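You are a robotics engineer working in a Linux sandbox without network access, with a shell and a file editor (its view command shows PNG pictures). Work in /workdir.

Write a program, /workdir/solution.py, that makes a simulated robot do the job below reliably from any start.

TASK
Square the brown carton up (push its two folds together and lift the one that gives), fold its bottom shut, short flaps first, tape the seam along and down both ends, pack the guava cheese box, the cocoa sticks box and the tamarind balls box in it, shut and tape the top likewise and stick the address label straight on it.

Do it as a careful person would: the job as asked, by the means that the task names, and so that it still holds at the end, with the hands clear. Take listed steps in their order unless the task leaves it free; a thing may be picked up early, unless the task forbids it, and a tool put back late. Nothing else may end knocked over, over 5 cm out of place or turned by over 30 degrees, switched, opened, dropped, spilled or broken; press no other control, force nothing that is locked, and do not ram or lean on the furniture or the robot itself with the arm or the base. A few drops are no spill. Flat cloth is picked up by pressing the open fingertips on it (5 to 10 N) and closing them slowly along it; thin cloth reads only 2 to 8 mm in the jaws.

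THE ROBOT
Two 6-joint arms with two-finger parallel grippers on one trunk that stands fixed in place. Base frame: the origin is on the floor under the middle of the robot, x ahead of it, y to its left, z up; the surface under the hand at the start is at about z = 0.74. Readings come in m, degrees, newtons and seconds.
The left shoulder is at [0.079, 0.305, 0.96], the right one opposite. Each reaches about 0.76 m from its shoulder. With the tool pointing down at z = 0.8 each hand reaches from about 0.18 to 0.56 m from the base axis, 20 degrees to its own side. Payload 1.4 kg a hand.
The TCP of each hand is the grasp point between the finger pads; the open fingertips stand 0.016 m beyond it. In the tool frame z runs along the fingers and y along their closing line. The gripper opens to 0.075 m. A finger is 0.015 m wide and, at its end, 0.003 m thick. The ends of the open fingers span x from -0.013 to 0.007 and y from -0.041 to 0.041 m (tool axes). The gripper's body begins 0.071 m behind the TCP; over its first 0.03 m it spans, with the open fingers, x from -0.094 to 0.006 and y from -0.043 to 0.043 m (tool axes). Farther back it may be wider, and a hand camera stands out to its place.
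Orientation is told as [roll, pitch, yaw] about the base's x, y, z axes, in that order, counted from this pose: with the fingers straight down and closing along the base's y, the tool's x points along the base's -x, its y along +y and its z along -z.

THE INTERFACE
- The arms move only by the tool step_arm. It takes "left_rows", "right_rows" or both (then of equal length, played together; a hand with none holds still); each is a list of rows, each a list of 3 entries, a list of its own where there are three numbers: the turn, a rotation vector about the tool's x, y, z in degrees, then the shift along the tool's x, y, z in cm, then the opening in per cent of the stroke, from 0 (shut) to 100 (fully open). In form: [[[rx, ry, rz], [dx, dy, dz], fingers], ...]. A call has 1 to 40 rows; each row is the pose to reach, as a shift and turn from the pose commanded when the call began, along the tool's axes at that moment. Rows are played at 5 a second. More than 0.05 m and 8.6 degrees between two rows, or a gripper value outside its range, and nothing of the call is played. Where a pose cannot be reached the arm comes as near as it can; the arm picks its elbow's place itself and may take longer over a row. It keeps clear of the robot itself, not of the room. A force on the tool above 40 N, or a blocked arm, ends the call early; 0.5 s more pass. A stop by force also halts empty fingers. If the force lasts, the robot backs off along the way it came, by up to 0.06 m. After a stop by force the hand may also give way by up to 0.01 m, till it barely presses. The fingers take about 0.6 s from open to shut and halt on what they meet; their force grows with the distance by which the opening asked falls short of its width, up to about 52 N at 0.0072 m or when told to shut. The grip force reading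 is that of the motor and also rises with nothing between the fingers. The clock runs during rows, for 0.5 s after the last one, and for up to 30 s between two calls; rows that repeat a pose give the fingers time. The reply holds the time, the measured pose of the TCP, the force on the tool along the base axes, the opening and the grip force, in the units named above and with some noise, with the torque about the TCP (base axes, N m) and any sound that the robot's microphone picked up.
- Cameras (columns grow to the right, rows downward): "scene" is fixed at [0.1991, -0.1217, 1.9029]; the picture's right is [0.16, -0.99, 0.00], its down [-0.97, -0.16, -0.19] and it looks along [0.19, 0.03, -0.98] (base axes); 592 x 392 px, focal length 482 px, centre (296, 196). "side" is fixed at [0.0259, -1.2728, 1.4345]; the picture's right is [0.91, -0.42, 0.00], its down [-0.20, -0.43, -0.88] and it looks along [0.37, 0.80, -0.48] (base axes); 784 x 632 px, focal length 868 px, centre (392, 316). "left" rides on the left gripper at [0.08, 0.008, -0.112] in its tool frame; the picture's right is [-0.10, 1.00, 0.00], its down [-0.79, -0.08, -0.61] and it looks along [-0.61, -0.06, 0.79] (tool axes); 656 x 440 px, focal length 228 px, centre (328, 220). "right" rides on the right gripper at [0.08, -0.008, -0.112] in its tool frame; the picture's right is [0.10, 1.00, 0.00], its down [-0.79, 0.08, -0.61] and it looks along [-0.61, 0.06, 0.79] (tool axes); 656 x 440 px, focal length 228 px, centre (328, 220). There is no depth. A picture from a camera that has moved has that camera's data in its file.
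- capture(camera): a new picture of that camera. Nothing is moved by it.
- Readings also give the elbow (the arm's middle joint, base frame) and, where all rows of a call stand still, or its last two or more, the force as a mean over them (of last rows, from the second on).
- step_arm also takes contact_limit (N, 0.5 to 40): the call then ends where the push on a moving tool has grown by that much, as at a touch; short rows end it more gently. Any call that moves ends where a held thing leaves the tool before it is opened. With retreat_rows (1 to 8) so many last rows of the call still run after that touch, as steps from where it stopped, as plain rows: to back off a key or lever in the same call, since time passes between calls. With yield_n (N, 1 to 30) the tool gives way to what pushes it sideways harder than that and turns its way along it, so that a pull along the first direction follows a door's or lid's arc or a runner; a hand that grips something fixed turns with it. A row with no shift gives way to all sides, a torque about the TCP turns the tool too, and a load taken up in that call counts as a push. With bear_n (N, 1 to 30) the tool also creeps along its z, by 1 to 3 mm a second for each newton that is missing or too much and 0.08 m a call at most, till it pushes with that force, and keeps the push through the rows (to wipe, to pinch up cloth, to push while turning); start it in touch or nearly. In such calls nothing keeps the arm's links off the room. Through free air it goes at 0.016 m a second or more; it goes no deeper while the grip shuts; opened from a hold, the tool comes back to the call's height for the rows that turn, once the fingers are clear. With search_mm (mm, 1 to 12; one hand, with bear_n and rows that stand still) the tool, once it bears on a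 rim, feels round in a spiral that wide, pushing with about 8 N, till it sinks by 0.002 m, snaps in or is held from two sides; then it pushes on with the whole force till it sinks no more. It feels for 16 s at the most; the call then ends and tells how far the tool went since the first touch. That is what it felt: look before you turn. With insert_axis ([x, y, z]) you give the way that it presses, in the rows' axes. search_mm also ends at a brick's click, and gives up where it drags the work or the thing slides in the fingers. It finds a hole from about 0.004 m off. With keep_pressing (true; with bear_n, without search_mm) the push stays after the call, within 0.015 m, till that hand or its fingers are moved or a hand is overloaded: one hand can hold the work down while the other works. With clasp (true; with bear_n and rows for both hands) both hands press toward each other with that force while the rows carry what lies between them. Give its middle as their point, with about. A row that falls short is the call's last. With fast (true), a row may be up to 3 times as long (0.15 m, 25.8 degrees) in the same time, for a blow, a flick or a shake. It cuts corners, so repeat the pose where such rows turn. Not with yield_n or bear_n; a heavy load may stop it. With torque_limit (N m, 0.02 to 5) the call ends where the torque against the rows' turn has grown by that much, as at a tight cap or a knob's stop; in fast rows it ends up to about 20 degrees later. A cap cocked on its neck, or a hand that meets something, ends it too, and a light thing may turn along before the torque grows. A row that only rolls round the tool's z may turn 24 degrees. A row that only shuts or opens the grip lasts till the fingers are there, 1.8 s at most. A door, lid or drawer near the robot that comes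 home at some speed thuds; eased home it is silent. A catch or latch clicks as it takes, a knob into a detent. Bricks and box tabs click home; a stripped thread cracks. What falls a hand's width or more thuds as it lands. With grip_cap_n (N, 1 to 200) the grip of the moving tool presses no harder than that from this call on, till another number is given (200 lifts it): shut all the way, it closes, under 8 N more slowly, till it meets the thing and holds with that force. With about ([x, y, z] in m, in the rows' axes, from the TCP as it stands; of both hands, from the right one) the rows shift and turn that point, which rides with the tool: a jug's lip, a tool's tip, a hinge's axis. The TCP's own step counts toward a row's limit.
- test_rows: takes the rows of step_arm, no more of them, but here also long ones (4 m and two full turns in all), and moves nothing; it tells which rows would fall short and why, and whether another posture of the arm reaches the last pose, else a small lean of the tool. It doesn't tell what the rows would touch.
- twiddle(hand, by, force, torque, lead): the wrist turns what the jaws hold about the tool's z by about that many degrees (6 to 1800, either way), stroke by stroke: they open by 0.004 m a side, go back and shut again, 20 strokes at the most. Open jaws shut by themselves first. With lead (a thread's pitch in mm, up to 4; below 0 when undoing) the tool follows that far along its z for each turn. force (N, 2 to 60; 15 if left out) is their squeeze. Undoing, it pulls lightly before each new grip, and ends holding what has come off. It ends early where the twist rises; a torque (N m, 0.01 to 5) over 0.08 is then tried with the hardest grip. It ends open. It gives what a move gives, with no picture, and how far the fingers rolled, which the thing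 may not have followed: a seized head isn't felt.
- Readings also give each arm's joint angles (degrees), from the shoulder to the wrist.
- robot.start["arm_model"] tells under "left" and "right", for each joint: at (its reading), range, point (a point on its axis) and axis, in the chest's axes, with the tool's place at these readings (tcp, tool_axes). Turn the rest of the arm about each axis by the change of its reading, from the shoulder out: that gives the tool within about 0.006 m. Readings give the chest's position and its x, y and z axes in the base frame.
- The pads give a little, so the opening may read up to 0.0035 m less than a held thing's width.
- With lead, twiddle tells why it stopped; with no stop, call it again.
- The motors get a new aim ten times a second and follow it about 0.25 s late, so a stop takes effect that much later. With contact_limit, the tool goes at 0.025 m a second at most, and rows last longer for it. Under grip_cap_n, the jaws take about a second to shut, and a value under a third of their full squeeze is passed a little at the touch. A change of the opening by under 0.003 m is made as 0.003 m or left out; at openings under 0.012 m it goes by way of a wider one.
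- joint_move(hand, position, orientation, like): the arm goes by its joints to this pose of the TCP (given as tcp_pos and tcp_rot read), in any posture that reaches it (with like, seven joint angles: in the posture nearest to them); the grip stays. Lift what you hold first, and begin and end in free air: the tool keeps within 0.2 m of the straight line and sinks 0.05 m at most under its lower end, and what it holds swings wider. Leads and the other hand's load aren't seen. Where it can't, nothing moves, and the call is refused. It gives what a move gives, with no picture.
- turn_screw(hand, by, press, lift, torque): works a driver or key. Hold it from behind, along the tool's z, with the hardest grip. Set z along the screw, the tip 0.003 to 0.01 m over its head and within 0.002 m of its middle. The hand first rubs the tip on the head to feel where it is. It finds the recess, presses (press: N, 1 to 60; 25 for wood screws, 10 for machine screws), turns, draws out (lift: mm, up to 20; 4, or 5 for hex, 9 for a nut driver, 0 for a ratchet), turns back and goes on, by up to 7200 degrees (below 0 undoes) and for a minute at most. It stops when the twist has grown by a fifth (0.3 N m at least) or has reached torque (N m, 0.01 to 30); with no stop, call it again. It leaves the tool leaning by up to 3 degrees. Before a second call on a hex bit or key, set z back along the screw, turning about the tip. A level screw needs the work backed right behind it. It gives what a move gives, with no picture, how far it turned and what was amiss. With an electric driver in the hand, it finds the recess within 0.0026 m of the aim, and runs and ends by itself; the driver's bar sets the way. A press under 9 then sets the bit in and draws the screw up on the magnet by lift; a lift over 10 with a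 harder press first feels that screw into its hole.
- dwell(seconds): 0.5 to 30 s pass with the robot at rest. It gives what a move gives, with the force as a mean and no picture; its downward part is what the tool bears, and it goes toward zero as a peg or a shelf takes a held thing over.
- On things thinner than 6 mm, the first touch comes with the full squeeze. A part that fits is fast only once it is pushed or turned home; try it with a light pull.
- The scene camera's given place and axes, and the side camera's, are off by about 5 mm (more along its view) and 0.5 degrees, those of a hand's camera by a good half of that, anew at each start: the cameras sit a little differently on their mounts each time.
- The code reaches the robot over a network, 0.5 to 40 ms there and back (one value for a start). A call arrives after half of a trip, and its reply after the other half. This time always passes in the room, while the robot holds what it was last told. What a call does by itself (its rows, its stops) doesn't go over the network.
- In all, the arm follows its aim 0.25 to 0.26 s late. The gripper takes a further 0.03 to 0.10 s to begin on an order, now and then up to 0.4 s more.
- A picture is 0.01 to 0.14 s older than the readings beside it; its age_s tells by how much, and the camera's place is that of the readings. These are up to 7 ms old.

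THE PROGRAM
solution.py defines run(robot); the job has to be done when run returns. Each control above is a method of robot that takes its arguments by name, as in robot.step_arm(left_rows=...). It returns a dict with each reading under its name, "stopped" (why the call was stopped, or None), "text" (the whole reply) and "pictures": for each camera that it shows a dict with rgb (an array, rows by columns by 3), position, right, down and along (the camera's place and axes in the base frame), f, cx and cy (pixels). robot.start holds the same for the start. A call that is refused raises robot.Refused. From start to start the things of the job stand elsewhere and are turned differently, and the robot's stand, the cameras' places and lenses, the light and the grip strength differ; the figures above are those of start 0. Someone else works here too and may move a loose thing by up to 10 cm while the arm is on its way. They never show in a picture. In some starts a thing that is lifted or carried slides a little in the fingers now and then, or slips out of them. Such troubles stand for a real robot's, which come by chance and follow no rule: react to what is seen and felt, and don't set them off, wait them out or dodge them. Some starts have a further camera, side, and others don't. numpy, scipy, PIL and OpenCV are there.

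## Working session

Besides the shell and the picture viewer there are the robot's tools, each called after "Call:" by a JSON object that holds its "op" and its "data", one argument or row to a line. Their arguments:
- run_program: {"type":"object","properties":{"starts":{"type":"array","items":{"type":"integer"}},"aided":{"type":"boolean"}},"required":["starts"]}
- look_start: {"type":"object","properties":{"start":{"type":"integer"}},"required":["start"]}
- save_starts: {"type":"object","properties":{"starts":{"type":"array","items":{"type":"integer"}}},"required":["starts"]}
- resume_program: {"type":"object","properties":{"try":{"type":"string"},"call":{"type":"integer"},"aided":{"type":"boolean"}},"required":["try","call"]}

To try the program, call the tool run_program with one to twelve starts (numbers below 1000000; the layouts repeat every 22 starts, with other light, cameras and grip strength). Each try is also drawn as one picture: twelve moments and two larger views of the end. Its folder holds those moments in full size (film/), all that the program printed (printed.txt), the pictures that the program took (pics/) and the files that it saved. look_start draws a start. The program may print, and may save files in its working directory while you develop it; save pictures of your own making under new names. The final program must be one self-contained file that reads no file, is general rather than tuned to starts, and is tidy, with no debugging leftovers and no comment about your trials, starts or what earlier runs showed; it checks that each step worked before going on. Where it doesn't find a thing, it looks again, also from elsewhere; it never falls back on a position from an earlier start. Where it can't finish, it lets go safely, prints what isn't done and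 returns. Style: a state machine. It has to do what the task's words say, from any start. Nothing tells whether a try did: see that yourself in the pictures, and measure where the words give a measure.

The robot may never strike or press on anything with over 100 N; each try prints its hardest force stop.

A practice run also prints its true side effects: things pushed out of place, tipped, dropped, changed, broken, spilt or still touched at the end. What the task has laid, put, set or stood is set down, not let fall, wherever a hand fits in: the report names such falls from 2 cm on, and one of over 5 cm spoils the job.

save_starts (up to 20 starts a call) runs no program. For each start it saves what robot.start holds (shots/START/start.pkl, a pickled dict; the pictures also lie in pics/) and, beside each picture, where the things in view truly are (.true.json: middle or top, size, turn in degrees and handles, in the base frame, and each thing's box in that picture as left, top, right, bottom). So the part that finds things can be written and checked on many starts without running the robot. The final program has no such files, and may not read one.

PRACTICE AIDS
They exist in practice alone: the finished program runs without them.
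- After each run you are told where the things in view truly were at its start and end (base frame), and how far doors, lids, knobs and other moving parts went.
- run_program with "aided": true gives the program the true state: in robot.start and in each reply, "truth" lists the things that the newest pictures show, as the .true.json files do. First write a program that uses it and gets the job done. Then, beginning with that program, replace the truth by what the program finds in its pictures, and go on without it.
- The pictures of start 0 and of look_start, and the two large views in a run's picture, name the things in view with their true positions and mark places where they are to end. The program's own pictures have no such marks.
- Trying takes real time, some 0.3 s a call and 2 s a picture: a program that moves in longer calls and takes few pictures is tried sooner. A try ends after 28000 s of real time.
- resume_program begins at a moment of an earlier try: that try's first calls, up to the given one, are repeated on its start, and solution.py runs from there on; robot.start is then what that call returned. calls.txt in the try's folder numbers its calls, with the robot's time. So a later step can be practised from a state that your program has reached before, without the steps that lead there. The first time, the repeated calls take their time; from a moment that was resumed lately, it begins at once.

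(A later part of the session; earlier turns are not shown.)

Call:
{"op": "run_program", "data": {
  "starts": [114,115,116,117,118,119,120,121,122,123,124,125]
}}

```text
start 114: the program ran to its end; ended at 1241 s after 780 calls; force stops 0; side effects: none; picture: runs/168_start114/film.png
truly, at the start (base frame, m): guava cheese box middle [0.325, 0.209, 0.756], turned 9.0 degrees; brown carton inside top [0.521, -0.103, 0.813], turned -154.0 degrees; cocoa sticks box middle [0.484, 0.239, 0.758], turned 3.0 degrees; tamarind balls box middle [0.29, 0.111, 0.759], turned 108.0 degrees; address label middle [0.493, 0.14, 0.815], turned -90.0 degrees; brown carton right bottom flap middle [0.347, -0.147, 0.744], turned to -0.0 degrees (shut 90.0, open 0.0); brown carton back bottom flap middle [0.377, -0.128, 0.751], turned to 0.0 degrees (shut 90.0, open 0.0); brown carton right wall middle [0.384, -0.221, 0.744], turned to 2.0 degrees (shut 90.0, open 0.0); brown carton back wall middle [0.415, -0.205, 0.751], turned to 178.0 degrees (shut 90.0, open 0.0); brown carton right top flap middle [0.42, -0.294, 0.744], turned to -0.0 degrees (shut 90.0, open 0.0); brown carton back top flap middle [0.454, -0.282, 0.751], turned to 0.0 degrees (shut 90.0, open 0.0); brown carton front bottom flap middle [0.503, -0.066, 0.742], turned to 0.0 degrees (shut 90.0, open 0.0); brown carton left bottom flap middle [0.536, -0.054, 0.748], turned to 0.0 degrees (shut 90.0, open 0.0); label feeder middle [0.531, 0.14, 0.777], turned -90.0 degrees; brown carton left wall middle [0.572, -0.128, 0.748], turned to 2.0 degrees (shut 90.0, open 0.0); brown carton front top flap middle [0.579, -0.22, 0.742], turned to 0.0 degrees (shut 90.0, open 0.0)
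truly, at the end (base frame, m): brown carton middle [0.355, -0.108, 0.792], turned 91.0 degrees; guava cheese box middle [0.418, -0.05, 0.763], turned 4.0 degrees; brown carton inside top [0.426, -0.107, 0.748], turned 91.0 degrees; cocoa sticks box middle [0.423, -0.106, 0.761], turned 179.0 degrees; tamarind balls box middle [0.407, -0.164, 0.766], turned 180.0 degrees; address label middle [0.393, -0.103, 0.845], turned -178.0 degrees; red tape gun middle [0.455, -0.547, 0.769], turned 9.0 degrees
truly, parts that move: brown carton right bottom flap turns from 90 (shut) to 0 (open) degrees: -0 at the start, -0 to 101.1 on the way, 89.7 at the end; brown carton back bottom flap turns from 90 (shut) to 0 (open) degrees: 0 at the start, -1.7 to 90.3 on the way, 90 at the end; brown carton right wall turns from 90 (shut) to 0 (open) degrees: 2 at the start, 2 to 135 on the way, 89.7 at the end; brown carton back wall turns from 90 (shut) to 0 (open) degrees: 178 at the start, 45 to 178 on the way, 90.3 at the end; brown carton right top flap turns from 90 (shut) to 0 (open) degrees: -0 at the start, -0 to 92.7 on the way, 90 at the end; brown carton back top flap turns from 90 (shut) to 0 (open) degrees: 0 at the start, -1.9 to 90.3 on the way, 90.2 at the end; brown carton front bottom flap turns from 90 (shut) to 0 (open) degrees: 0 at the start, 0 to 90.4 on the way, 90 at the end; brown carton left bottom flap turns from 90 (shut) to 0 (open) degrees: 0 at the start, 0 to 94.7 on the way, 89.7 at the end
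Done.

start 115: the program ran to its end; ended at 1261 s after 802 calls; force stops 0; side effects: none; picture: runs/168_start115/film.png
truly, at the start (base frame, m): brown carton middle [0.435, -0.235, 0.742], turned -100.0 degrees; guava cheese box middle [0.403, 0.15, 0.756], turned -50.0 degrees; brown carton inside top [0.391, -0.227, 0.813], turned -100.0 degrees; cocoa sticks box middle [0.559, 0.014, 0.758], turned 168.0 degrees; tamarind balls box middle [0.393, 0.037, 0.759], turned 136.0 degrees; address label middle [0.562, 0.139, 0.815], turned -94.0 degrees; brown carton left bottom flap middle [0.361, -0.185, 0.748], turned to 0.0 degrees (shut 90.0, open 0.0); brown carton front bottom flap middle [0.35, -0.219, 0.742], turned to 0.0 degrees (shut 90.0, open 0.0); brown carton left wall middle [0.442, -0.2, 0.748], turned to 2.0 degrees (shut 90.0, open 0.0); brown carton back bottom flap middle [0.325, -0.357, 0.751], turned to 0.0 degrees (shut 90.0, open 0.0); brown carton right bottom flap middle [0.322, -0.392, 0.744], turned to -0.0 degrees (shut 90.0, open 0.0); brown carton back wall middle [0.41, -0.372, 0.751], turned to 178.0 degrees (shut 90.0, open 0.0); brown carton left top flap middle [0.523, -0.215, 0.748], turned to 0.0 degrees (shut 90.0, open 0.0); brown carton front top flap middle [0.52, -0.25, 0.742], turned to 0.0 degrees (shut 90.0, open 0.0); brown carton right wall middle [0.404, -0.407, 0.744], turned to 2.0 degrees (shut 90.0, open 0.0); brown carton back top flap middle [0.495, -0.388, 0.751], turned to 0.0 degrees (shut 90.0, open 0.0)
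truly, at the end (base frame, m): brown carton middle [0.354, -0.116, 0.792], turned 92.0 degrees; guava cheese box middle [0.412, -0.059, 0.763], turned 5.0 degrees; brown carton inside top [0.426, -0.114, 0.748], turned 92.0 degrees; cocoa sticks box middle [0.418, -0.114, 0.761], turned -179.0 degrees; tamarind balls box middle [0.406, -0.172, 0.766], turned 1.0 degrees; address label middle [0.39, -0.112, 0.845], turned -177.0 degrees; red tape gun middle [0.549, -0.567, 0.769], turned -5.0 degrees
truly, parts that move: brown carton left bottom flap turns from 90 (shut) to 0 (open) degrees: 0 at the start, 0 to 95.8 on the way, 89.7 at the end; brown carton front bottom flap turns from 90 (shut) to 0 (open) degrees: 0 at the start, -1.8 to 90.4 on the way, 90 at the end; brown carton left wall turns from 90 (shut) to 0 (open) degrees: 2 at the start, 2 to 135 on the way, 89.9 at the end; brown carton back bottom flap turns from 90 (shut) to 0 (open) degrees: 0 at the start, -2.3 to 90.3 on the way, 90 at the end; brown carton right bottom flap turns from 90 (shut) to 0 (open) degrees: -0 at the start, -0 to 98.3 on the way, 89.7 at the end; brown carton back wall turns from 90 (shut) to 0 (open) degrees: 178 at the start, 45 to 178 on the way, 90.1 at the end; brown carton left top flap turns from 90 (shut) to 0 (open) degrees: 0 at the start, 0 to 90.7 on the way, 90 at the end; brown carton front top flap turns from 90 (shut) to 0 (open) degrees: 0 at the start, -2 to 90.3 on the way, 90.3 at the end
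While trying to pack the third box: the left hand has lost what it held.
Done.

start 116: the program ran to its end; ended at 1271 s after 821 calls; force stops 0; side effects: none; picture: runs/168_start116/film.png
truly, at the start (base frame, m): brown carton middle [0.443, -0.206, 0.742], turned -103.0 degrees; guava cheese box middle [0.438, 0.205, 0.756], turned 118.0 degrees; brown carton inside top [0.399, -0.196, 0.813], turned -103.0 degrees; cocoa sticks box middle [0.478, 0.018, 0.758], turned -13.0 degrees; tamarind balls box middle [0.35, 0.073, 0.759], turned -85.0 degrees; address label middle [0.54, 0.129, 0.815], turned -82.0 degrees; brown carton front bottom flap middle [0.359, -0.186, 0.742], turned to 0.0 degrees (shut 90.0, open 0.0); brown carton left bottom flap middle [0.37, -0.153, 0.748], turned to 0.0 degrees (shut 90.0, open 0.0); brown carton back bottom flap middle [0.327, -0.322, 0.751], turned to 0.0 degrees (shut 90.0, open 0.0); brown carton left wall middle [0.451, -0.172, 0.748], turned to 2.0 degrees (shut 90.0, open 0.0); brown carton right bottom flap middle [0.322, -0.357, 0.744], turned to -0.0 degrees (shut 90.0, open 0.0); brown carton back wall middle [0.411, -0.342, 0.751], turned to 178.0 degrees (shut 90.0, open 0.0); brown carton right wall middle [0.403, -0.376, 0.744], turned to 2.0 degrees (shut 90.0, open 0.0); brown carton left top flap middle [0.531, -0.19, 0.748], turned to 0.0 degrees (shut 90.0, open 0.0); brown carton front top flap middle [0.527, -0.225, 0.742], turned to 0.0 degrees (shut 90.0, open 0.0); brown carton back top flap middle [0.495, -0.362, 0.751], turned to 0.0 degrees (shut 90.0, open 0.0)
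truly, at the end (base frame, m): brown carton middle [0.342, -0.109, 0.792], turned 91.0 degrees; guava cheese box middle [0.405, -0.051, 0.763], turned -176.0 degrees; brown carton inside top [0.414, -0.108, 0.748], turned 91.0 degrees; cocoa sticks box middle [0.408, -0.107, 0.761], turned 0.0 degrees; tamarind balls box middle [0.395, -0.164, 0.766], turned -3.0 degrees; address label middle [0.379, -0.106, 0.845], turned -178.0 degrees; red tape gun middle [0.502, -0.587, 0.769], turned -10.0 degrees
truly, parts that move: brown carton front bottom flap turns from 90 (shut) to 0 (open) degrees: 0 at the start, -1.8 to 90.4 on the way, 90 at the end; brown carton left bottom flap turns from 90 (shut) to 0 (open) degrees: 0 at the start, 0 to 95.2 on the way, 89.7 at the end; brown carton back bottom flap turns from 90 (shut) to 0 (open) degrees: 0 at the start, -2.7 to 90.3 on the way, 90 at the end; brown carton left wall turns from 90 (shut) to 0 (open) degrees: 2 at the start, 2 to 135 on the way, 89.7 at the end; brown carton right bottom flap turns from 90 (shut) to 0 (open) degrees: -0 at the start, -0 to 96.9 on the way, 89.7 at the end; brown carton back wall turns from 90 (shut) to 0 (open) degrees: 178 at the start, 45 to 178 on the way, 90.3 at the end; brown carton right wall turns from 90 (shut) to 0 (open) degrees: 2 at the start, 2 to 135 on the way, 89.7 at the end; brown carton left top flap turns from 90 (shut) to 0 (open) degrees: 0 at the start, 0 to 98.6 on the way, 90 at the end
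Done.

start 117: the program ran to its end; ended at 1307 s after 828 calls; force stops 0; side effects: none; picture: runs/168_start117/film.png
truly, at the start (base frame, m): brown carton middle [0.358, -0.254, 0.742], turned -71.0 degrees; guava cheese box middle [0.328, 0.146, 0.756], turned 42.0 degrees; brown carton inside top [0.315, -0.269, 0.813], turned -71.0 degrees; cocoa sticks box middle [0.367, -0.074, 0.758], turned -3.0 degrees; tamarind balls box middle [0.31, 0.012, 0.759], turned 91.0 degrees; address label middle [0.493, 0.088, 0.815], turned -68.0 degrees; brown carton front bottom flap middle [0.276, -0.282, 0.742], turned to 0.0 degrees (shut 90.0, open 0.0); brown carton left bottom flap middle [0.268, -0.247, 0.748], turned to 0.0 degrees (shut 90.0, open 0.0); brown carton back bottom flap middle [0.321, -0.414, 0.751], turned to 0.0 degrees (shut 90.0, open 0.0); brown carton left wall middle [0.346, -0.221, 0.748], turned to 2.0 degrees (shut 90.0, open 0.0); brown carton back wall middle [0.403, -0.387, 0.751], turned to 178.0 degrees (shut 90.0, open 0.0); brown carton right bottom flap middle [0.336, -0.446, 0.744], turned to -0.0 degrees (shut 90.0, open 0.0); brown carton right wall middle [0.414, -0.42, 0.744], turned to 2.0 degrees (shut 90.0, open 0.0); brown carton left top flap middle [0.424, -0.194, 0.748], turned to 0.0 degrees (shut 90.0, open 0.0); brown carton front top flap middle [0.439, -0.226, 0.742], turned to 0.0 degrees (shut 90.0, open 0.0); brown carton back top flap middle [0.485, -0.359, 0.751], turned to 0.0 degrees (shut 90.0, open 0.0)
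truly, at the end (base frame, m): brown carton middle [0.353, -0.197, 0.792], turned 92.0 degrees; guava cheese box middle [0.417, -0.245, 0.763], turned -1.0 degrees; brown carton inside top [0.425, -0.194, 0.748], turned 92.0 degrees; cocoa sticks box middle [0.422, -0.134, 0.765], turned 6.0 degrees; tamarind balls box middle [0.408, -0.188, 0.762], turned -178.0 degrees; address label middle [0.386, -0.188, 0.845], turned -177.0 degrees; red tape gun middle [0.482, -0.604, 0.769], turned 31.0 degrees; brown carton left top flap middle [0.427, -0.264, 0.839], turned to 89.9 degrees (shut 90.0, open 0.0); brown carton left wall middle [0.429, -0.3, 0.792], turned to 89.0 degrees (shut 90.0, open 0.0)
truly, parts that move: brown carton front bottom flap turns from 90 (shut) to 0 (open) degrees: 0 at the start, 0 to 90.4 on the way, 90 at the end; brown carton left bottom flap turns from 90 (shut) to 0 (open) degrees: 0 at the start, 0 to 93.2 on the way, 89.7 at the end; brown carton back bottom flap turns from 90 (shut) to 0 (open) degrees: 0 at the start, -1.3 to 90.3 on the way, 90 at the end; brown carton left wall turns from 90 (shut) to 0 (open) degrees: 2 at the start, 2 to 135 on the way, 89 at the end; brown carton back wall turns from 90 (shut) to 0 (open) degrees: 178 at the start, 45 to 178 on the way, 91 at the end; brown carton right bottom flap turns from 90 (shut) to 0 (open) degrees: -0 at the start, -0 to 97.9 on the way, 89.7 at the end; brown carton right wall turns from 90 (shut) to 0 (open) degrees: 2 at the start, 2 to 135 on the way, 89 at the end; brown carton left top flap turns from 90 (shut) to 0 (open) degrees: 0 at the start, 0 to 96.6 on the way, 89.9 at the end
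While trying to make room: the left hand has lost what it held.
Done.

start 118: the program ran to its end; ended at 1353 s after 896 calls; force stops 0; side effects: none; picture: runs/168_start118/film.png
truly, at the start (base frame, m): brown carton middle [0.468, -0.128, 0.742], turned 7.0 degrees; guava cheese box middle [0.415, 0.228, 0.756], turned -167.0 degrees; brown carton inside top [0.473, -0.173, 0.813], turned 7.0 degrees; cocoa sticks box middle [0.42, 0.352, 0.758], turned 148.0 degrees; tamarind balls box middle [0.46, 0.125, 0.759], turned 89.0 degrees; address label middle [0.533, 0.213, 0.815], turned -94.0 degrees; brown carton left wall middle [0.433, -0.133, 0.748], turned to 2.0 degrees (shut 90.0, open 0.0); brown carton left top flap middle [0.423, -0.051, 0.748], turned to 0.0 degrees (shut 90.0, open 0.0); brown carton left bottom flap middle [0.443, -0.214, 0.748], turned to 0.0 degrees (shut 90.0, open 0.0); brown carton front top flap middle [0.457, -0.043, 0.742], turned to 0.0 degrees (shut 90.0, open 0.0); brown carton front bottom flap middle [0.478, -0.214, 0.742], turned to 0.0 degrees (shut 90.0, open 0.0); brown carton back wall middle [0.607, -0.111, 0.751], turned to 178.0 degrees (shut 90.0, open 0.0); brown carton back top flap middle [0.596, -0.026, 0.751], turned to 0.0 degrees (shut 90.0, open 0.0); brown carton back bottom flap middle [0.617, -0.197, 0.751], turned to 0.0 degrees (shut 90.0, open 0.0); brown carton right top flap middle [0.632, -0.025, 0.744], turned to -0.0 degrees (shut 90.0, open 0.0); brown carton right bottom flap middle [0.651, -0.189, 0.744], turned to -0.0 degrees (shut 90.0, open 0.0)
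truly, at the end (base frame, m): brown carton middle [0.344, -0.108, 0.792], turned 93.0 degrees; guava cheese box middle [0.4, -0.049, 0.763], turned -173.0 degrees; brown carton inside top [0.416, -0.104, 0.748], turned 93.0 degrees; cocoa sticks box middle [0.413, -0.101, 0.761], turned -178.0 degrees; tamarind balls box middle [0.395, -0.163, 0.766], turned -180.0 degrees; address label middle [0.379, -0.105, 0.845], turned -177.0 degrees; red tape gun middle [0.531, -0.425, 0.769], turned 8.0 degrees
truly, parts that move: brown carton left wall turns from 90 (shut) to 0 (open) degrees: 2 at the start, 2 to 135 on the way, 89.8 at the end; brown carton left top flap turns from 90 (shut) to 0 (open) degrees: 0 at the start, 0 to 93.6 on the way, 90 at the end; brown carton left bottom flap turns from 90 (shut) to 0 (open) degrees: 0 at the start, 0 to 96.9 on the way, 89.7 at the end; brown carton front top flap turns from 90 (shut) to 0 (open) degrees: 0 at the start, -4.4 to 90.3 on the way, 90.3 at the end; brown carton front bottom flap turns from 90 (shut) to 0 (open) degrees: 0 at the start, 0 to 90.4 on the way, 90 at the end; brown carton back wall turns from 90 (shut) to 0 (open) degrees: 178 at the start, 45 to 178 on the way, 90.2 at the end; brown carton back top flap turns from 90 (shut) to 0 (open) degrees: 0 at the start, -2.3 to 90.3 on the way, 90.2 at the end; brown carton back bottom flap turns from 90 (shut) to 0 (open) degrees: 0 at the start, -4 to 90.3 on the way, 90 at the end
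While trying to pack the second box: the left hand has lost what it held.
Done.

start 119: the program ran to its end; ended at 1184 s after 773 calls; force stops 0; side effects: none; picture: runs/168_start119/film.png
truly, at the start (base frame, m): brown carton middle [0.376, -0.155, 0.742], turned -66.0 degrees; guava cheese box middle [0.503, 0.315, 0.756], turned -63.0 degrees; brown carton inside top [0.335, -0.173, 0.813], turned -66.0 degrees; cocoa sticks box middle [0.562, 0.018, 0.758], turned 149.0 degrees; tamarind balls box middle [0.306, 0.098, 0.759], turned -104.0 degrees; address label middle [0.537, 0.18, 0.815], turned -87.0 degrees; brown carton left bottom flap middle [0.286, -0.157, 0.748], turned to 0.0 degrees (shut 90.0, open 0.0); brown carton front bottom flap middle [0.297, -0.19, 0.742], turned to 0.0 degrees (shut 90.0, open 0.0); brown carton left wall middle [0.362, -0.123, 0.748], turned to 2.0 degrees (shut 90.0, open 0.0); brown carton back bottom flap middle [0.354, -0.318, 0.751], turned to 0.0 degrees (shut 90.0, open 0.0); brown carton left top flap middle [0.437, -0.089, 0.748], turned to 0.0 degrees (shut 90.0, open 0.0); brown carton back wall middle [0.433, -0.283, 0.751], turned to 178.0 degrees (shut 90.0, open 0.0); brown carton front top flap middle [0.455, -0.12, 0.742], turned to 0.0 degrees (shut 90.0, open 0.0); brown carton right bottom flap middle [0.372, -0.349, 0.744], turned to -0.0 degrees (shut 90.0, open 0.0); label feeder middle [0.574, 0.182, 0.777], turned -87.0 degrees; brown carton right wall middle [0.447, -0.315, 0.744], turned to 2.0 degrees (shut 90.0, open 0.0)
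truly, at the end (base frame, m): brown carton middle [0.351, -0.108, 0.792], turned 92.0 degrees; guava cheese box middle [0.402, -0.101, 0.759], turned 1.0 degrees; brown carton inside top [0.423, -0.106, 0.748], turned 92.0 degrees; cocoa sticks box middle [0.423, -0.047, 0.765], turned -176.0 degrees; tamarind balls box middle [0.401, -0.16, 0.766], turned -180.0 degrees; address label middle [0.385, -0.102, 0.845], turned -177.0 degrees; red tape gun middle [0.516, -0.447, 0.769], turned 13.0 degrees
truly, parts that move: brown carton left bottom flap turns from 90 (shut) to 0 (open) degrees: 0 at the start, 0 to 94.9 on the way, 89.7 at the end; brown carton front bottom flap turns from 90 (shut) to 0 (open) degrees: 0 at the start, 0 to 90.4 on the way, 90 at the end; brown carton left wall turns from 90 (shut) to 0 (open) degrees: 2 at the start, 2 to 135 on the way, 88.9 at the end; brown carton back bottom flap turns from 90 (shut) to 0 (open) degrees: 0 at the start, -2.4 to 90.3 on the way, 90 at the end; brown carton left top flap turns from 90 (shut) to 0 (open) degrees: 0 at the start, 0 to 94.3 on the way, 90 at the end; brown carton back wall turns from 90 (shut) to 0 (open) degrees: 178 at the start, 45 to 178 on the way, 91.1 at the end; brown carton front top flap turns from 90 (shut) to 0 (open) degrees: 0 at the start, -2.6 to 90.3 on the way, 90.3 at the end; brown carton right bottom flap turns from 90 (shut) to 0 (open) degrees: -0 at the start, -0 to 99.9 on the way, 89.7 at the end
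Done.

start 120: the program ran to its end; ended at 1221 s after 764 calls; force stops 0; side effects: none; picture: runs/168_start120/film.png
truly, at the start (base frame, m): brown carton middle [0.503, -0.135, 0.742], turned -98.0 degrees; guava cheese box middle [0.367, 0.151, 0.756], turned -1.0 degrees; brown carton inside top [0.459, -0.129, 0.813], turned -98.0 degrees; cocoa sticks box middle [0.544, 0.039, 0.758], turned -3.0 degrees; tamarind balls box middle [0.49, 0.128, 0.759], turned -77.0 degrees; address label middle [0.571, 0.175, 0.815], turned -82.0 degrees; brown carton back bottom flap middle [0.399, -0.262, 0.751], turned to 0.0 degrees (shut 90.0, open 0.0); brown carton front bottom flap middle [0.418, -0.123, 0.742], turned to 0.0 degrees (shut 90.0, open 0.0); brown carton left bottom flap middle [0.426, -0.089, 0.748], turned to 0.0 degrees (shut 90.0, open 0.0); brown carton right bottom flap middle [0.398, -0.297, 0.744], turned to -0.0 degrees (shut 90.0, open 0.0); brown carton back wall middle [0.484, -0.273, 0.751], turned to 178.0 degrees (shut 90.0, open 0.0); brown carton left wall middle [0.508, -0.1, 0.748], turned to 2.0 degrees (shut 90.0, open 0.0); brown carton right wall middle [0.479, -0.308, 0.744], turned to 2.0 degrees (shut 90.0, open 0.0); brown carton back top flap middle [0.57, -0.285, 0.751], turned to 0.0 degrees (shut 90.0, open 0.0); brown carton front top flap middle [0.589, -0.146, 0.742], turned to 0.0 degrees (shut 90.0, open 0.0); brown carton left top flap middle [0.589, -0.111, 0.748], turned to 0.0 degrees (shut 90.0, open 0.0)
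truly, at the end (base frame, m): brown carton middle [0.361, -0.1, 0.792], turned 92.0 degrees; guava cheese box middle [0.422, -0.155, 0.763], turned 0.0 degrees; brown carton inside top [0.433, -0.098, 0.748], turned 92.0 degrees; cocoa sticks box middle [0.435, -0.039, 0.765], turned 4.0 degrees; tamarind balls box middle [0.41, -0.094, 0.762], turned 1.0 degrees; address label middle [0.399, -0.098, 0.845], turned -177.0 degrees; red tape gun middle [0.501, -0.46, 0.769], turned 19.0 degrees
truly, parts that move: brown carton back bottom flap turns from 90 (shut) to 0 (open) degrees: 0 at the start, -3.5 to 90.3 on the way, 90 at the end; brown carton front bottom flap turns from 90 (shut) to 0 (open) degrees: 0 at the start, 0 to 90.4 on the way, 90 at the end; brown carton left bottom flap turns from 90 (shut) to 0 (open) degrees: 0 at the start, 0 to 96.7 on the way, 89.7 at the end; brown carton right bottom flap turns from 90 (shut) to 0 (open) degrees: -0 at the start, -0 to 96.1 on the way, 89.7 at the end; brown carton back wall turns from 90 (shut) to 0 (open) degrees: 178 at the start, 45 to 178 on the way, 90.8 at the end; brown carton left wall turns from 90 (shut) to 0 (open) degrees: 2 at the start, 2 to 135 on the way, 89.2 at the end; brown carton right wall turns from 90 (shut) to 0 (open) degrees: 2 at the start, 2 to 135 on the way, 89.2 at the end; brown carton back top flap turns from 90 (shut) to 0 (open) degrees: 0 at the start, -3 to 90.3 on the way, 90.2 at the end
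Done.

start 121: the program ran to its end; ended at 1228 s after 793 calls; force stops 0; side effects: none; picture: runs/168_start121/film.png
truly, at the start (base frame, m): guava cheese box middle [0.288, 0.057, 0.756], turned 58.0 degrees; brown carton inside top [0.359, -0.213, 0.813], turned -76.0 degrees; cocoa sticks box middle [0.369, -0.049, 0.758], turned 0.0 degrees; tamarind balls box middle [0.476, 0.006, 0.759], turned -87.0 degrees; address label middle [0.559, 0.033, 0.815], turned -96.0 degrees; brown carton back bottom flap middle [0.352, -0.359, 0.751], turned to 0.0 degrees (shut 90.0, open 0.0); brown carton front bottom flap middle [0.319, -0.223, 0.742], turned to 0.0 degrees (shut 90.0, open 0.0); brown carton right bottom flap middle [0.364, -0.392, 0.744], turned to -0.0 degrees (shut 90.0, open 0.0); brown carton back wall middle [0.436, -0.338, 0.751], turned to 178.0 degrees (shut 90.0, open 0.0); brown carton left bottom flap middle [0.314, -0.188, 0.748], turned to 0.0 degrees (shut 90.0, open 0.0); brown carton left wall middle [0.394, -0.168, 0.748], turned to 2.0 degrees (shut 90.0, open 0.0); brown carton back top flap middle [0.52, -0.317, 0.751], turned to 0.0 degrees (shut 90.0, open 0.0); brown carton front top flap middle [0.486, -0.182, 0.742], turned to 0.0 degrees (shut 90.0, open 0.0); brown carton left top flap middle [0.474, -0.148, 0.748], turned to 0.0 degrees (shut 90.0, open 0.0); red tape gun middle [0.406, -0.531, 0.769], turned 8.0 degrees; leaflet middle [0.723, -0.406, 0.873], turned -94.0 degrees
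truly, at the end (base frame, m): brown carton middle [0.352, -0.123, 0.792], turned 91.0 degrees; brown carton inside top [0.424, -0.121, 0.748], turned 91.0 degrees; cocoa sticks box middle [0.425, -0.064, 0.765], turned -177.0 degrees; tamarind balls box middle [0.4, -0.119, 0.762], turned 1.0 degrees; address label middle [0.387, -0.118, 0.845], turned -178.0 degrees; red tape gun middle [0.404, -0.53, 0.769], turned 7.0 degrees
truly, parts that move: brown carton back bottom flap turns from 90 (shut) to 0 (open) degrees: 0 at the start, -1.4 to 90.3 on the way, 90 at the end; brown carton front bottom flap turns from 90 (shut) to 0 (open) degrees: 0 at the start, 0 to 90.3 on the way, 90 at the end; brown carton right bottom flap turns from 90 (shut) to 0 (open) degrees: -0 at the start, -0 to 99.4 on the way, 89.7 at the end; brown carton back wall turns from 90 (shut) to 0 (open) degrees: 178 at the start, 45 to 178 on the way, 90.7 at the end; brown carton left bottom flap turns from 90 (shut) to 0 (open) degrees: 0 at the start, 0 to 95.6 on the way, 89.7 at the end; brown carton left wall turns from 90 (shut) to 0 (open) degrees: 2 at the start, 2 to 135 on the way, 89.3 at the end; brown carton back top flap turns from 90 (shut) to 0 (open) degrees: 0 at the start, -1.8 to 90.3 on the way, 90.2 at the end; brown carton front top flap turns from 90 (shut) to 0 (open) degrees: 0 at the start, -3.5 to 90.4 on the way, 90.3 at the end
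Done.

start 122: the program ran to its end; ended at 1317 s after 840 calls; force stops 0; side effects: none; picture: runs/168_start122/film.png
truly, at the start (base frame, m): brown carton middle [0.428, -0.217, 0.742], turned 172.0 degrees; guava cheese box middle [0.274, 0.069, 0.756], turned 112.0 degrees; brown carton inside top [0.434, -0.173, 0.813], turned 172.0 degrees; cocoa sticks box middle [0.53, 0.043, 0.758], turned -110.0 degrees; tamarind balls box middle [0.401, 0.091, 0.759], turned -72.0 degrees; address label middle [0.47, 0.216, 0.815], turned -74.0 degrees; brown carton back wall middle [0.289, -0.197, 0.751], turned to 178.0 degrees (shut 90.0, open 0.0); brown carton back bottom flap middle [0.302, -0.112, 0.751], turned to 0.0 degrees (shut 90.0, open 0.0); brown carton back top flap middle [0.277, -0.283, 0.751], turned to 0.0 degrees (shut 90.0, open 0.0); brown carton right bottom flap middle [0.266, -0.111, 0.744], turned to -0.0 degrees (shut 90.0, open 0.0); brown carton right top flap middle [0.243, -0.274, 0.744], turned to -0.0 degrees (shut 90.0, open 0.0); brown carton front bottom flap middle [0.44, -0.132, 0.742], turned to 0.0 degrees (shut 90.0, open 0.0); brown carton left wall middle [0.463, -0.222, 0.748], turned to 2.0 degrees (shut 90.0, open 0.0); brown carton front top flap middle [0.416, -0.303, 0.742], turned to 0.0 degrees (shut 90.0, open 0.0); brown carton left bottom flap middle [0.474, -0.14, 0.748], turned to 0.0 degrees (shut 90.0, open 0.0); brown carton left top flap middle [0.451, -0.304, 0.748], turned to 0.0 degrees (shut 90.0, open 0.0)
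truly, at the end (base frame, m): brown carton middle [0.358, -0.108, 0.792], turned 91.0 degrees; guava cheese box middle [0.419, -0.166, 0.763], turned -2.0 degrees; brown carton inside top [0.43, -0.107, 0.748], turned 91.0 degrees; cocoa sticks box middle [0.422, -0.109, 0.761], turned -179.0 degrees; tamarind balls box middle [0.406, -0.052, 0.766], turned -177.0 degrees; address label middle [0.396, -0.105, 0.845], turned -177.0 degrees; red tape gun middle [0.405, -0.518, 0.769], turned -7.0 degrees
truly, parts that move: brown carton back wall turns from 90 (shut) to 0 (open) degrees: 178 at the start, 45 to 178 on the way, 90.3 at the end; brown carton back bottom flap turns from 90 (shut) to 0 (open) degrees: 0 at the start, -2.8 to 90.3 on the way, 90 at the end; brown carton back top flap turns from 90 (shut) to 0 (open) degrees: 0 at the start, -2.3 to 90.3 on the way, 90.2 at the end; brown carton right bottom flap turns from 90 (shut) to 0 (open) degrees: -0 at the start, -0 to 98.7 on the way, 89.7 at the end; brown carton right top flap turns from 90 (shut) to 0 (open) degrees: -0 at the start, -0 to 94.1 on the way, 90 at the end; brown carton front bottom flap turns from 90 (shut) to 0 (open) degrees: 0 at the start, 0 to 90.4 on the way, 90 at the end; brown carton left wall turns from 90 (shut) to 0 (open) degrees: 2 at the start, 2 to 135 on the way, 89.7 at the end; brown carton front top flap turns from 90 (shut) to 0 (open) degrees: 0 at the start, -5 to 90.3 on the way, 90.3 at the end
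Done.

start 123: the program ran to its end; ended at 1211 s after 760 calls; force stops 0; side effects: none; picture: runs/168_start123/film.png
truly, at the start (base frame, m): brown carton middle [0.295, -0.157, 0.742], turned -86.0 degrees; guava cheese box middle [0.229, 0.1, 0.756], turned -96.0 degrees; brown carton inside top [0.25, -0.16, 0.813], turned -86.0 degrees; cocoa sticks box middle [0.52, 0.011, 0.758], turned 7.0 degrees; tamarind balls box middle [0.325, 0.048, 0.759], turned -153.0 degrees; address label middle [0.329, 0.195, 0.815], turned -65.0 degrees; brown carton front top flap middle [0.381, -0.151, 0.742], turned to 0.0 degrees (shut 90.0, open 0.0); brown carton left top flap middle [0.375, -0.116, 0.748], turned to 0.0 degrees (shut 90.0, open 0.0); brown carton left wall middle [0.292, -0.121, 0.748], turned to 2.0 degrees (shut 90.0, open 0.0); label feeder middle [0.363, 0.211, 0.777], turned -65.0 degrees; brown carton back wall middle [0.305, -0.296, 0.751], turned to 178.0 degrees (shut 90.0, open 0.0); brown carton back top flap middle [0.391, -0.29, 0.751], turned to 0.0 degrees (shut 90.0, open 0.0); brown carton front bottom flap middle [0.209, -0.163, 0.742], turned to 0.0 degrees (shut 90.0, open 0.0); brown carton right top flap middle [0.389, -0.325, 0.744], turned to -0.0 degrees (shut 90.0, open 0.0); brown carton right wall middle [0.307, -0.331, 0.744], turned to 2.0 degrees (shut 90.0, open 0.0); brown carton left bottom flap middle [0.21, -0.127, 0.748], turned to 0.0 degrees (shut 90.0, open 0.0)
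truly, at the end (base frame, m): brown carton middle [0.345, -0.106, 0.792], turned 91.0 degrees; guava cheese box middle [0.41, -0.049, 0.763], turned -176.0 degrees; brown carton inside top [0.417, -0.105, 0.748], turned 91.0 degrees; cocoa sticks box middle [0.51, 0.238, 0.758], turned -88.0 degrees; tamarind balls box middle [0.4, -0.105, 0.762], turned 0.0 degrees; address label middle [0.383, -0.1, 0.845], turned -179.0 degrees; red tape gun middle [0.391, -0.54, 0.769], turned 10.0 degrees
truly, parts that move: brown carton front top flap turns from 90 (shut) to 0 (open) degrees: 0 at the start, -3.8 to 90.4 on the way, 90.3 at the end; brown carton left top flap turns from 90 (shut) to 0 (open) degrees: 0 at the start, 0 to 90.2 on the way, 90 at the end; brown carton left wall turns from 90 (shut) to 0 (open) degrees: 2 at the start, 2 to 135 on the way, 89.5 at the end; brown carton back wall turns from 90 (shut) to 0 (open) degrees: 178 at the start, 45 to 178 on the way, 90.5 at the end; brown carton back top flap turns from 90 (shut) to 0 (open) degrees: 0 at the start, -3.6 to 90.3 on the way, 90.3 at the end; brown carton front bottom flap turns from 90 (shut) to 0 (open) degrees: 0 at the start, 0 to 90.4 on the way, 90 at the end; brown carton right top flap turns from 90 (shut) to 0 (open) degrees: -0 at the start, -0 to 90.9 on the way, 90 at the end; brown carton right wall turns from 90 (shut) to 0 (open) degrees: 2 at the start, 2 to 135 on the way, 89.5 at the end
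While trying to make room: the left hand has lost what it held.
Done.

start 124: the program ran to its end; ended at 1273 s after 833 calls; force stops 0; side effects: none; picture: runs/168_start124/film.png
truly, at the start (base frame, m): brown carton middle [0.297, -0.304, 0.742], turned 4.0 degrees; guava cheese box middle [0.352, 0.073, 0.756], turned 157.0 degrees; brown carton inside top [0.3, -0.349, 0.813], turned 4.0 degrees; cocoa sticks box middle [0.397, -0.093, 0.758], turned 106.0 degrees; tamarind balls box middle [0.266, -0.063, 0.759], turned -131.0 degrees; address label middle [0.539, -0.002, 0.815], turned -53.0 degrees; brown carton left wall middle [0.262, -0.307, 0.748], turned to 2.0 degrees (shut 90.0, open 0.0); brown carton left bottom flap middle [0.267, -0.389, 0.748], turned to 0.0 degrees (shut 90.0, open 0.0); brown carton left top flap middle [0.256, -0.224, 0.748], turned to 0.0 degrees (shut 90.0, open 0.0); brown carton front bottom flap middle [0.303, -0.39, 0.742], turned to 0.0 degrees (shut 90.0, open 0.0); brown carton front top flap middle [0.291, -0.218, 0.742], turned to 0.0 degrees (shut 90.0, open 0.0); brown carton back wall middle [0.436, -0.295, 0.751], turned to 178.0 degrees (shut 90.0, open 0.0); brown carton back bottom flap middle [0.442, -0.381, 0.751], turned to 0.0 degrees (shut 90.0, open 0.0); brown carton back top flap middle [0.43, -0.209, 0.751], turned to 0.0 degrees (shut 90.0, open 0.0); brown carton right bottom flap middle [0.477, -0.375, 0.744], turned to -0.0 degrees (shut 90.0, open 0.0); brown carton right top flap middle [0.466, -0.21, 0.744], turned to -0.0 degrees (shut 90.0, open 0.0)
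truly, at the end (base frame, m): brown carton middle [0.34, -0.32, 0.792], turned 94.0 degrees; guava cheese box middle [0.404, -0.371, 0.763], turned -179.0 degrees; brown carton inside top [0.412, -0.315, 0.748], turned 94.0 degrees; cocoa sticks box middle [0.312, 0.081, 0.758], turned 151.0 degrees; tamarind balls box middle [0.389, -0.261, 0.766], turned 6.0 degrees; address label middle [0.379, -0.317, 0.845], turned -176.0 degrees; brown carton left top flap middle [0.417, -0.386, 0.839], turned to 90.0 degrees (shut 90.0, open 0.0); brown carton left wall middle [0.419, -0.422, 0.792], turned to 89.8 degrees (shut 90.0, open 0.0); red tape gun middle [0.422, -0.588, 0.769], turned 23.0 degrees; brown carton front top flap middle [0.376, -0.318, 0.843], turned to 90.3 degrees (shut 90.0, open 0.0); brown carton back top flap middle [0.448, -0.313, 0.843], turned to 90.2 degrees (shut 90.0, open 0.0); brown carton right top flap middle [0.408, -0.244, 0.839], turned to 90.0 degrees (shut 90.0, open 0.0); brown carton back wall middle [0.484, -0.31, 0.792], turned to 90.2 degrees (shut 90.0, open 0.0)
truly, parts that move: brown carton left wall turns from 90 (shut) to 0 (open) degrees: 2 at the start, 2 to 135 on the way, 89.8 at the end; brown carton left bottom flap turns from 90 (shut) to 0 (open) degrees: 0 at the start, 0 to 97.1 on the way, 89.7 at the end; brown carton left top flap turns from 90 (shut) to 0 (open) degrees: 0 at the start, 0 to 98.5 on the way, 90 at the end; brown carton front bottom flap turns from 90 (shut) to 0 (open) degrees: 0 at the start, 0 to 90.4 on the way, 90 at the end; brown carton front top flap turns from 90 (shut) to 0 (open) degrees: 0 at the start, -3.7 to 90.4 on the way, 90.3 at the end; brown carton back wall turns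 from 90 (shut) to 0 (open) degrees: 178 at the start, 45 to 178 on the way, 90.2 at the end; brown carton back bottom flap turns from 90 (shut) to 0 (open) degrees: 0 at the start, -3.1 to 90.3 on the way, 90 at the end; brown carton back top flap turns from 90 (shut) to 0 (open) degrees: 0 at the start, -2.8 to 90.3 on the way, 90.2 at the end
While trying to pack the third box: the right hand has lost what it held.
Done.

start 125: the program ran to its end; ended at 1257 s after 818 calls; force stops 0; side effects: none; picture: runs/168_start125/film.png
truly, at the start (base frame, m): brown carton middle [0.535, -0.21, 0.742], turned -90.0 degrees; guava cheese box middle [0.435, 0.009, 0.756], turned -19.0 degrees; brown carton inside top [0.49, -0.21, 0.813], turned -90.0 degrees; cocoa sticks box middle [0.593, -0.045, 0.758], turned 45.0 degrees; tamarind balls box middle [0.376, 0.107, 0.759], turned -47.0 degrees; address label middle [0.593, 0.09, 0.815], turned -90.0 degrees; brown carton front bottom flap middle [0.449, -0.21, 0.742], turned to 0.0 degrees (shut 90.0, open 0.0); brown carton left bottom flap middle [0.452, -0.175, 0.748], turned to 0.0 degrees (shut 90.0, open 0.0); brown carton back bottom flap middle [0.449, -0.35, 0.751], turned to 0.0 degrees (shut 90.0, open 0.0); brown carton right bottom flap middle [0.452, -0.385, 0.744], turned to -0.0 degrees (shut 90.0, open 0.0); brown carton left wall middle [0.535, -0.175, 0.748], turned to 2.0 degrees (shut 90.0, open 0.0); brown carton back wall middle [0.535, -0.35, 0.751], turned to 178.0 degrees (shut 90.0, open 0.0); brown carton right wall middle [0.535, -0.385, 0.744], turned to 2.0 degrees (shut 90.0, open 0.0); label feeder middle [0.631, 0.09, 0.777], turned -90.0 degrees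; brown carton left top flap middle [0.617, -0.175, 0.748], turned to 0.0 degrees (shut 90.0, open 0.0); brown carton front top flap middle [0.621, -0.21, 0.742], turned to 0.0 degrees (shut 90.0, open 0.0)
truly, at the end (base frame, m): brown carton middle [0.358, -0.111, 0.792], turned 92.0 degrees; guava cheese box middle [0.42, -0.053, 0.763], turned 5.0 degrees; brown carton inside top [0.43, -0.109, 0.748], turned 92.0 degrees; cocoa sticks box middle [0.43, -0.107, 0.761], turned 1.0 degrees; tamarind balls box middle [0.408, -0.164, 0.766], turned 1.0 degrees; address label middle [0.392, -0.109, 0.845], turned -177.0 degrees; red tape gun middle [0.553, -0.595, 0.769], turned 10.0 degrees
truly, parts that move: brown carton front bottom flap turns from 90 (shut) to 0 (open) degrees: 0 at the start, 0 to 90.4 on the way, 90 at the end; brown carton left bottom flap turns from 90 (shut) to 0 (open) degrees: 0 at the start, 0 to 96.2 on the way, 89.7 at the end; brown carton back bottom flap turns from 90 (shut) to 0 (open) degrees: 0 at the start, -1.6 to 90.3 on the way, 90 at the end; brown carton right bottom flap turns from 90 (shut) to 0 (open) degrees: -0 at the start, -0 to 97.7 on the way, 89.7 at the end; brown carton left wall turns from 90 (shut) to 0 (open) degrees: 2 at the start, 2 to 135 on the way, 89.6 at the end; brown carton back wall turns from 90 (shut) to 0 (open) degrees: 178 at the start, 45 to 178 on the way, 90.4 at the end; brown carton right wall turns from 90 (shut) to 0 (open) degrees: 2 at the start, 2 to 135 on the way, 89.6 at the end; brown carton left top flap turns from 90 (shut) to 0 (open) degrees: 0 at the start, 0 to 95.5 on the way, 90 at the end
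Done.
```

```bash
cd /workdir; for d in runs/168_*; do echo "== $d"; cut -c1-220 $d/printed.txt; done
```

```text
== runs/168_start114
Done.
== runs/168_start115
While trying to pack the third box: the left hand has lost what it held.
Done.
== runs/168_start116
Done.
== runs/168_start117
While trying to make room: the left hand has lost what it held.
Done.
== runs/168_start118
While trying to pack the second box: the left hand has lost what it held.
Done.
== runs/168_start119
Done.
== runs/168_start120
Done.
== runs/168_start121
Done.
== runs/168_start122
Done.
== runs/168_start123
While trying to make room: the left hand has lost what it held.
Done.
== runs/168_start124
While trying to pack the third box: the right hand has lost what it held.
Done.
== runs/168_start125
Done.
```

```bash
cd /workdir; sed -n 1,166p parts/e_world.py; ls runs/168_start123/film runs/168_start123/pics | head -40; grep -n "def shed_load" -A8 parts/b_arm.py; sed -n 1,75p parts/h_job.py
```

```text
# ------------------------------------------------------------------------------ the world

class World:
    """What is known of the table and of the things on it."""

    def __init__(self):
        self.carton, self.gun, self.label = Carton(), Gun(), Label()
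        self.feeder = Box('label feeder', {'grey': 1, 'white': 0.8, 'blue': 0.8}, (0.108, 0.116, 0.073))
        self.boxes = [Box('guava cheese box', {'pink': 1, 'red': 0.8, 'white': 0}, (0.095, 0.048, 0.032), 1.7),
                      Box('cocoa sticks box', {'orange': 1, 'card': 0.5, 'white': 0}, (0.11, 0.044, 0.036), 1.2),
                      Box('tamarind balls box', {'green': 1, 'white': 0}, (0.075, 0.05, 0.038), 0.9)]
        self.things = [self.carton, self.gun, self.feeder, *self.boxes]
        self.top = None
        # Till the leaflet has been seen, the arms keep off the table's far side.
        self.leaflet = block((0.58, -0.7, TABLE), (0.9, 0.1, TABLE + 0.3))

    def obstacles(self, but=(), floor=TABLE, also=()):
        """The table, the robot's own stand, the leaflet and the things, with some that are thought of."""
        fixtures = [block((0.1, -1, 0.5), (1.3, 0.6, floor)), block((-0.2, -0.43, 0.83), (0.17, 0.43, 0.9)),
                    self.leaflet]
        things = [thing for thing in self.things + [self.label] if thing.on_table and thing not in but]
        return Solids(np.concatenate([fixtures] + [thing.bulk() for thing in (*things, *also)]))

    def depth_on_top(self, points):
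        """How far points lie inside the table top's edges."""
        return (self.top.half[0] - np.abs(points @ self.top.axes[0].T - self.top.origin[0]))[..., :2].min(-1)

    def find_table(self, views):
        """Find the table's top, and the leaflet that leans back from its foot on it."""
        spots = grid((0.55, -0.2), 0.5, 0.75, 0.005).reshape(201, -1, 3)
        def seen(colour):
            return np.array([look_up(view.shows(colour) * (1 - view.robot), view.project(spots)[0])
                             * (norm(spots - view.pose.p) < 2.2 * (view.pose.p[2] - TABLE))
                             for view in views])
        green = seen('table').any(0)
        (x, y), size, yaw = cv2.minAreaRect(spots[largest_patch(green)][:, :2].astype(np.float32))
        half = np.r_[size, 0.01] / 2
        self.top = Solids([Pose((x, y, TABLE), rz(yaw)) @ block(-half, half)])
        sheet = spots[largest_patch(seen('white').any(0) & ~green & (self.depth_on_top(spots) > 0))]
        yaw = max(range(-40, 41), key=lambda a: ((sheet - sheet.mean(0)) @ rz(a))[:, 0].min())
        local = sheet @ rz(yaw)
        foot = local[local[:, 0] < local[:, 0].min() + 0.03]
        self.leaflet = (Pose(rz(yaw) @ (foot[:, 0].min(), 0, TABLE), rz(yaw) @ ry(15))
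                        @ block((0, foot[:, 1].min() - 0.01, 0), (0.15, foot[:, 1].max() + 0.01, 0.31)))

    def evidence(self, thing, views):
        beneath = self.feeder if thing is self.label else None
        others = [other for other in self.things if other.on_table and other not in (thing, beneath)]
        return {(thing, view): view.evidence(thing, others) for view in views}

    def locate(self, thing, views):
        """Fit a thing to the pictures: at its last place, near it, or else anywhere on the table.

        A thing that someone else has moved belongs where they have put it.
        """
        evidence, before = self.evidence(thing, views), thing.x.copy()
        spots = grid((0.48, -0.2), 0.32, 0.6, 0.01)
        spots = spots[self.depth_on_top(spots) > 0.02]
        spots = spots[Solids([self.leaflet]).gaps(np.c_[spots + 0.02 * UP, 0 * spots[:, 0]]) > 0.01]
        searches = [(grid(before, 0, 0, 1), before[2:3]),
                    (grid(before, 0.04, 0.04, 0.005), before[2] + np.arange(-16, 17, 4)),
                    (spots, np.arange(0, thing.period, 7.5))]
        best, to_beat = before, 0.4
        for guise, (spots, yaws) in itertools.product(thing.guises(), searches if thing.on_table else searches[2:]):
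            if to_beat < 0.85:
                thing.x = guise.copy()
                search(thing, evidence, spots, yaws)
                fit({thing: thing.x.copy()}, evidence, (12, 8, 6, 4, 3, 3, 2, 2))
                if is_there(thing, evidence) and outline_match(evidence) >= to_beat:
                    best, to_beat = thing.x.copy(), outline_match(evidence) + 0.08
        thing.x = best
        thing.x[2] = nearest(best[2], before[2], thing.period)
        if best is before:
            return False
        if thing.home is not None and not thing.handled:
            thing.home += best - before
        thing.on_table, thing.handled = True, False
        return True

    def shows_packed(self, box, view):
        """Whether a picture shows a box through the open carton's mouth."""
        mouth = view.draw(self.carton.rim @ block((-0.09, -0.06, 0.07), (0.09, 0.06, 0.07))[None])[0]
        hues = [name for name in COLOURS if box.colours.get('green' if name == 'table' else name, 0) > 0.7]
        pixel = norm(view.pose.p - self.carton.middle.p) / view.focal
        patch = cv2.morphologyEx(mouth * (1 - view.robot) * sum(map(view.shows, hues)), cv2.MORPH_OPEN,
                                 np.ones((round(0.012 / pixel),) * 2))
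        return patch.sum() * pixel ** 2 > 0.025 ** 2

    def fit_shape(self, views):
        """Fit the angles of the carton's walls and flaps, too; this takes views from several sides."""
        carton = self.carton
        carton.sigma[3:] = 3
        fit({carton: carton.x.copy()}, self.evidence(carton, views), (8, 6, 4, 3, 3, 2, 2))
        carton.sigma[3:] = 0

    def locate_label(self, views):
        """The label lies in the middle of the feeder's front edge; find which edge that is."""
        evidence = self.evidence(self.label, views)
        sides = [self.feeder.pose.turned(rz(90 * k)) @ Label.SEAT for k in range(4)]
        points = inner_points(self.label)
        self.label.put(sides[agreement(evidence, np.array([side @ points for side in sides])).mean(1).argmax()])
        self.feeder.x[2] = self.label.x[2]
        fit({self.label: self.label.x.copy()}, evidence, (8, 6, 4, 3, 2, 2))
        self.label.on_table = agreement(evidence, self.label.pose @ points[None]).mean() > 0.3
        return self.label.on_table

    @staticmethod
    def see_label(expected, views):
        """The label's frame as pictures show it near where it is expected, or None."""
        label = Label()
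        label.put(expected)
        label.stance, label.sigma = label.pose.inverse() @ expected, 4 * label.sigma
        evidence = {(label, view): view.evidence(label, []) for view in views}
        if is_gone(label, evidence):
            search(label, evidence, grid(label.x, 0.03, 0.03, 0.005), label.x[2] + np.arange(-30, 31, 6))
        fit({label: label.x.copy()}, evidence, (30, 20, 12, 8, 5, 3, 2))
        slip = expected.inverse() @ label.pose @ label.stance
        return expected @ Pose(slip.p * (1, 1, 0), rz(slip.yaw)) if is_there(label, evidence) else None

    def orient_flat_carton(self, views):
        """Its outline is the same both ways round; the dark slits between the flaps are not."""
        def darkness(turn):
            line = np.array([(-0.035, y, 0.01) for y in (-0.11, -0.09, -0.07, 0.07, 0.09, 0.11)])
            across = line[:, None] + np.linspace(-0.012, 0.012, 17)[:, None] * (1, 0, 0)
            total = 0
            for view in views:
                pixels = view.project(self.carton.pose.turned(rz(turn)) @ across)[0]
                shade = look_up(view.rgb[..., 0].astype(np.float32), pixels)
                shade = shade[look_up(view.shows('card'), pixels).mean(1) > 0.75]
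                total += (1 - shade.min(1) / np.median(shade, 1)).sum()
            return total

        self.carton.x[2] = nearest(self.carton.x[2] + max((0, 180), key=darkness), -90, 360)

    def guess_wrist(self, arm, views):
        """Of a coarse grid of offsets for the wrist's joints, take those that suit the hand's pictures best."""
        views = [view for view in views if view.owner is arm]
        sights = [(self.evidence(thing, views), thing.pose @ inner_points(thing)[None])
                  for thing in self.things if thing.on_table]

        def suits(offsets):
            arm.x[3:6] = offsets
            return sum(agreement(*sight).mean() for sight in sights) - 0.01 * norm(offsets)

        arm.x[3:6] = max(itertools.product(range(-8, 9, 2), repeat=3), key=suits)

    def calibrate(self, views, things, reaches, extra_terms):
        """Fit the things, the arms and the cameras to the pictures, all at once."""
        priors = {view.owner: 0 * view.owner.x for view in views}
        priors.update({thing: thing.x.copy() for thing in things})
        evidence = {}
        for thing in things:
            evidence.update(self.evidence(thing, views))
        fit(priors, evidence, reaches, extra_terms)
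        for view in views:
            view.mask_robot()
        for arm in views[0].postures:
            arm.goal = arm.pose


def largest_patch(mask):
    count, labels, stats, _ = cv2.connectedComponentsWithStats(
        cv2.morphologyEx(mask.astype(np.uint8), cv2.MORPH_OPEN, np.ones((2, 2))))
    if count < 2:
        raise Trouble('the table is not in view')
    return labels == 1 + stats[1:, cv2.CC_STAT_AREA].argmax()
runs/168_start123/film:
00_0s.png
01_175s.png
02_294s.png
03_471s.png
04_711s.png
05_762s.png
06_832s.png
07_887s.png
08_1071s.png
09_1144s.png
10_1157s.png
11_1211s.png

runs/168_start123/pics:
000_left.json
000_left.png
000_right.json
000_right.png
000_scene.json
000_scene.png
000_side.json
000_side.png
006_scene.json
006_scene.png
009_left.json
009_left.png
011_left.json
011_left.png
014_left.json
014_left.png
016_left.json
016_left.png
019_left.json
019_left.png
021_left.json
021_left.png
024_left.json
024_left.png
027_left.json
56:    def shed_load(self):
57-        """Note that the thing held is on the table, as near as is known under the hand."""
58-        self.load.put(self.pose @ self.grip.inverse())
59-        self.load.on_table, self.load = True, None
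60-
61-    def bearing(self, point):
62-        return heading(point - self.base)
63-
64-    def upright(self, point):
# ------------------------------------------------------------------------------ the job

class Job(Skills):
    """The states of the job. Each looks at how things stand, and does what is left to do."""

    def __init__(self, robot):
        super().__init__(robot)
        self.bench = self.squaring_place = None
        self.turning_spot = self.zones = None
        self.packed = []

    def run(self, state=0):
        """Go through the states. One that fails is entered again, till its patience is used up."""
        setbacks = collections.Counter()
        while state < len(STATES) and setbacks[state] < PATIENCE:
            name, step = STATES[state]
            try:
                step(self)
                state += 1
            except Moved:
                setbacks[state] += 1
                if self.right.load:
                    self.recover()
            except (Trouble, ValueError, IndexError) as trouble:
                print(f'While trying to {name}: {trouble}.')
                setbacks[state] += 3
                self.recover()
        self.recover()
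        print('Not done: ' + '; '.join(name for name, _ in STATES[state:]) if STATES[state:] else 'Done.')

    # -------------------------------------------------------------------------- getting ready

    def survey(self):
        """Find all things, and calibrate the arms and the cameras on them."""
        rig, world = self.rig, self.world
        self.park(*rig.arms)
        views = [rig.look(rig.scene)]
        world.find_table(views)
        for thing in world.things:
            world.locate(thing, views)
        for arm in rig.arms:
            for pose in self.survey_poses(arm):
                rig.travel(arm, pose)
                views.append(rig.look(arm))
            self.park(arm)
        fingers = [fingertip_term([view for view in views if view.owner is arm]) for arm in rig.arms]
        if self.carton.on_table or world.locate(self.carton, views):
            for arm in rig.arms:
                world.guess_wrist(arm, views)
            for reaches in ((20, 14, 10, 7, 5), (10, 7, 5)):
                world.calibrate(views, [thing for thing in world.things if thing.on_table], reaches, fingers)
                world.orient_flat_carton(views)
        missing = [thing for thing in world.things if not world.locate(thing, views)]
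        if missing or not world.locate_label(views):
            raise Trouble(f'the {(missing + [self.label])[0].name} is not to be seen')
        world.calibrate(views, world.things + [self.label], (6, 4, 3, 2, 2), fingers)
        world.find_table(views)
        self.gun.home = self.gun.x.copy()

    def survey_poses(self, arm, count=10):
        """Poses well above the table, in postures that differ as much as they can."""
        obstacles = self.world.obstacles(floor=TABLE + 0.08)
        sights = [self.carton, self.carton, self.gun if arm is self.right else self.world.feeder]
        targets = [thing.pose.p for thing in sights if thing.on_table] or [BEST_BENCH]
        poses = (viewpoint(RANDOM.choice(targets), aim(*RANDOM.uniform((-110, 15, -150), (110, 90, 150))),
                           RANDOM.uniform(0.25, 0.42)) for _ in range(4000))
        poses = list(itertools.islice((pose for pose in poses if self.rig.ease(arm, [pose], obstacles) > 25), 60))
        q = np.array([arm.joints(pose) for pose in [arm.goal] + poses])
        distances, chosen, tour = norm(q[:, None] - q), [0], [0]
        for _ in range(count):
            chosen.append(distances[chosen].min(0).argmax())
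        while set(chosen) - set(tour):
            tour.append(min(set(chosen) - set(tour), key=lambda k: distances[tour[-1], k]))
        return [poses[k - 1] for k in tour[1:]]
```

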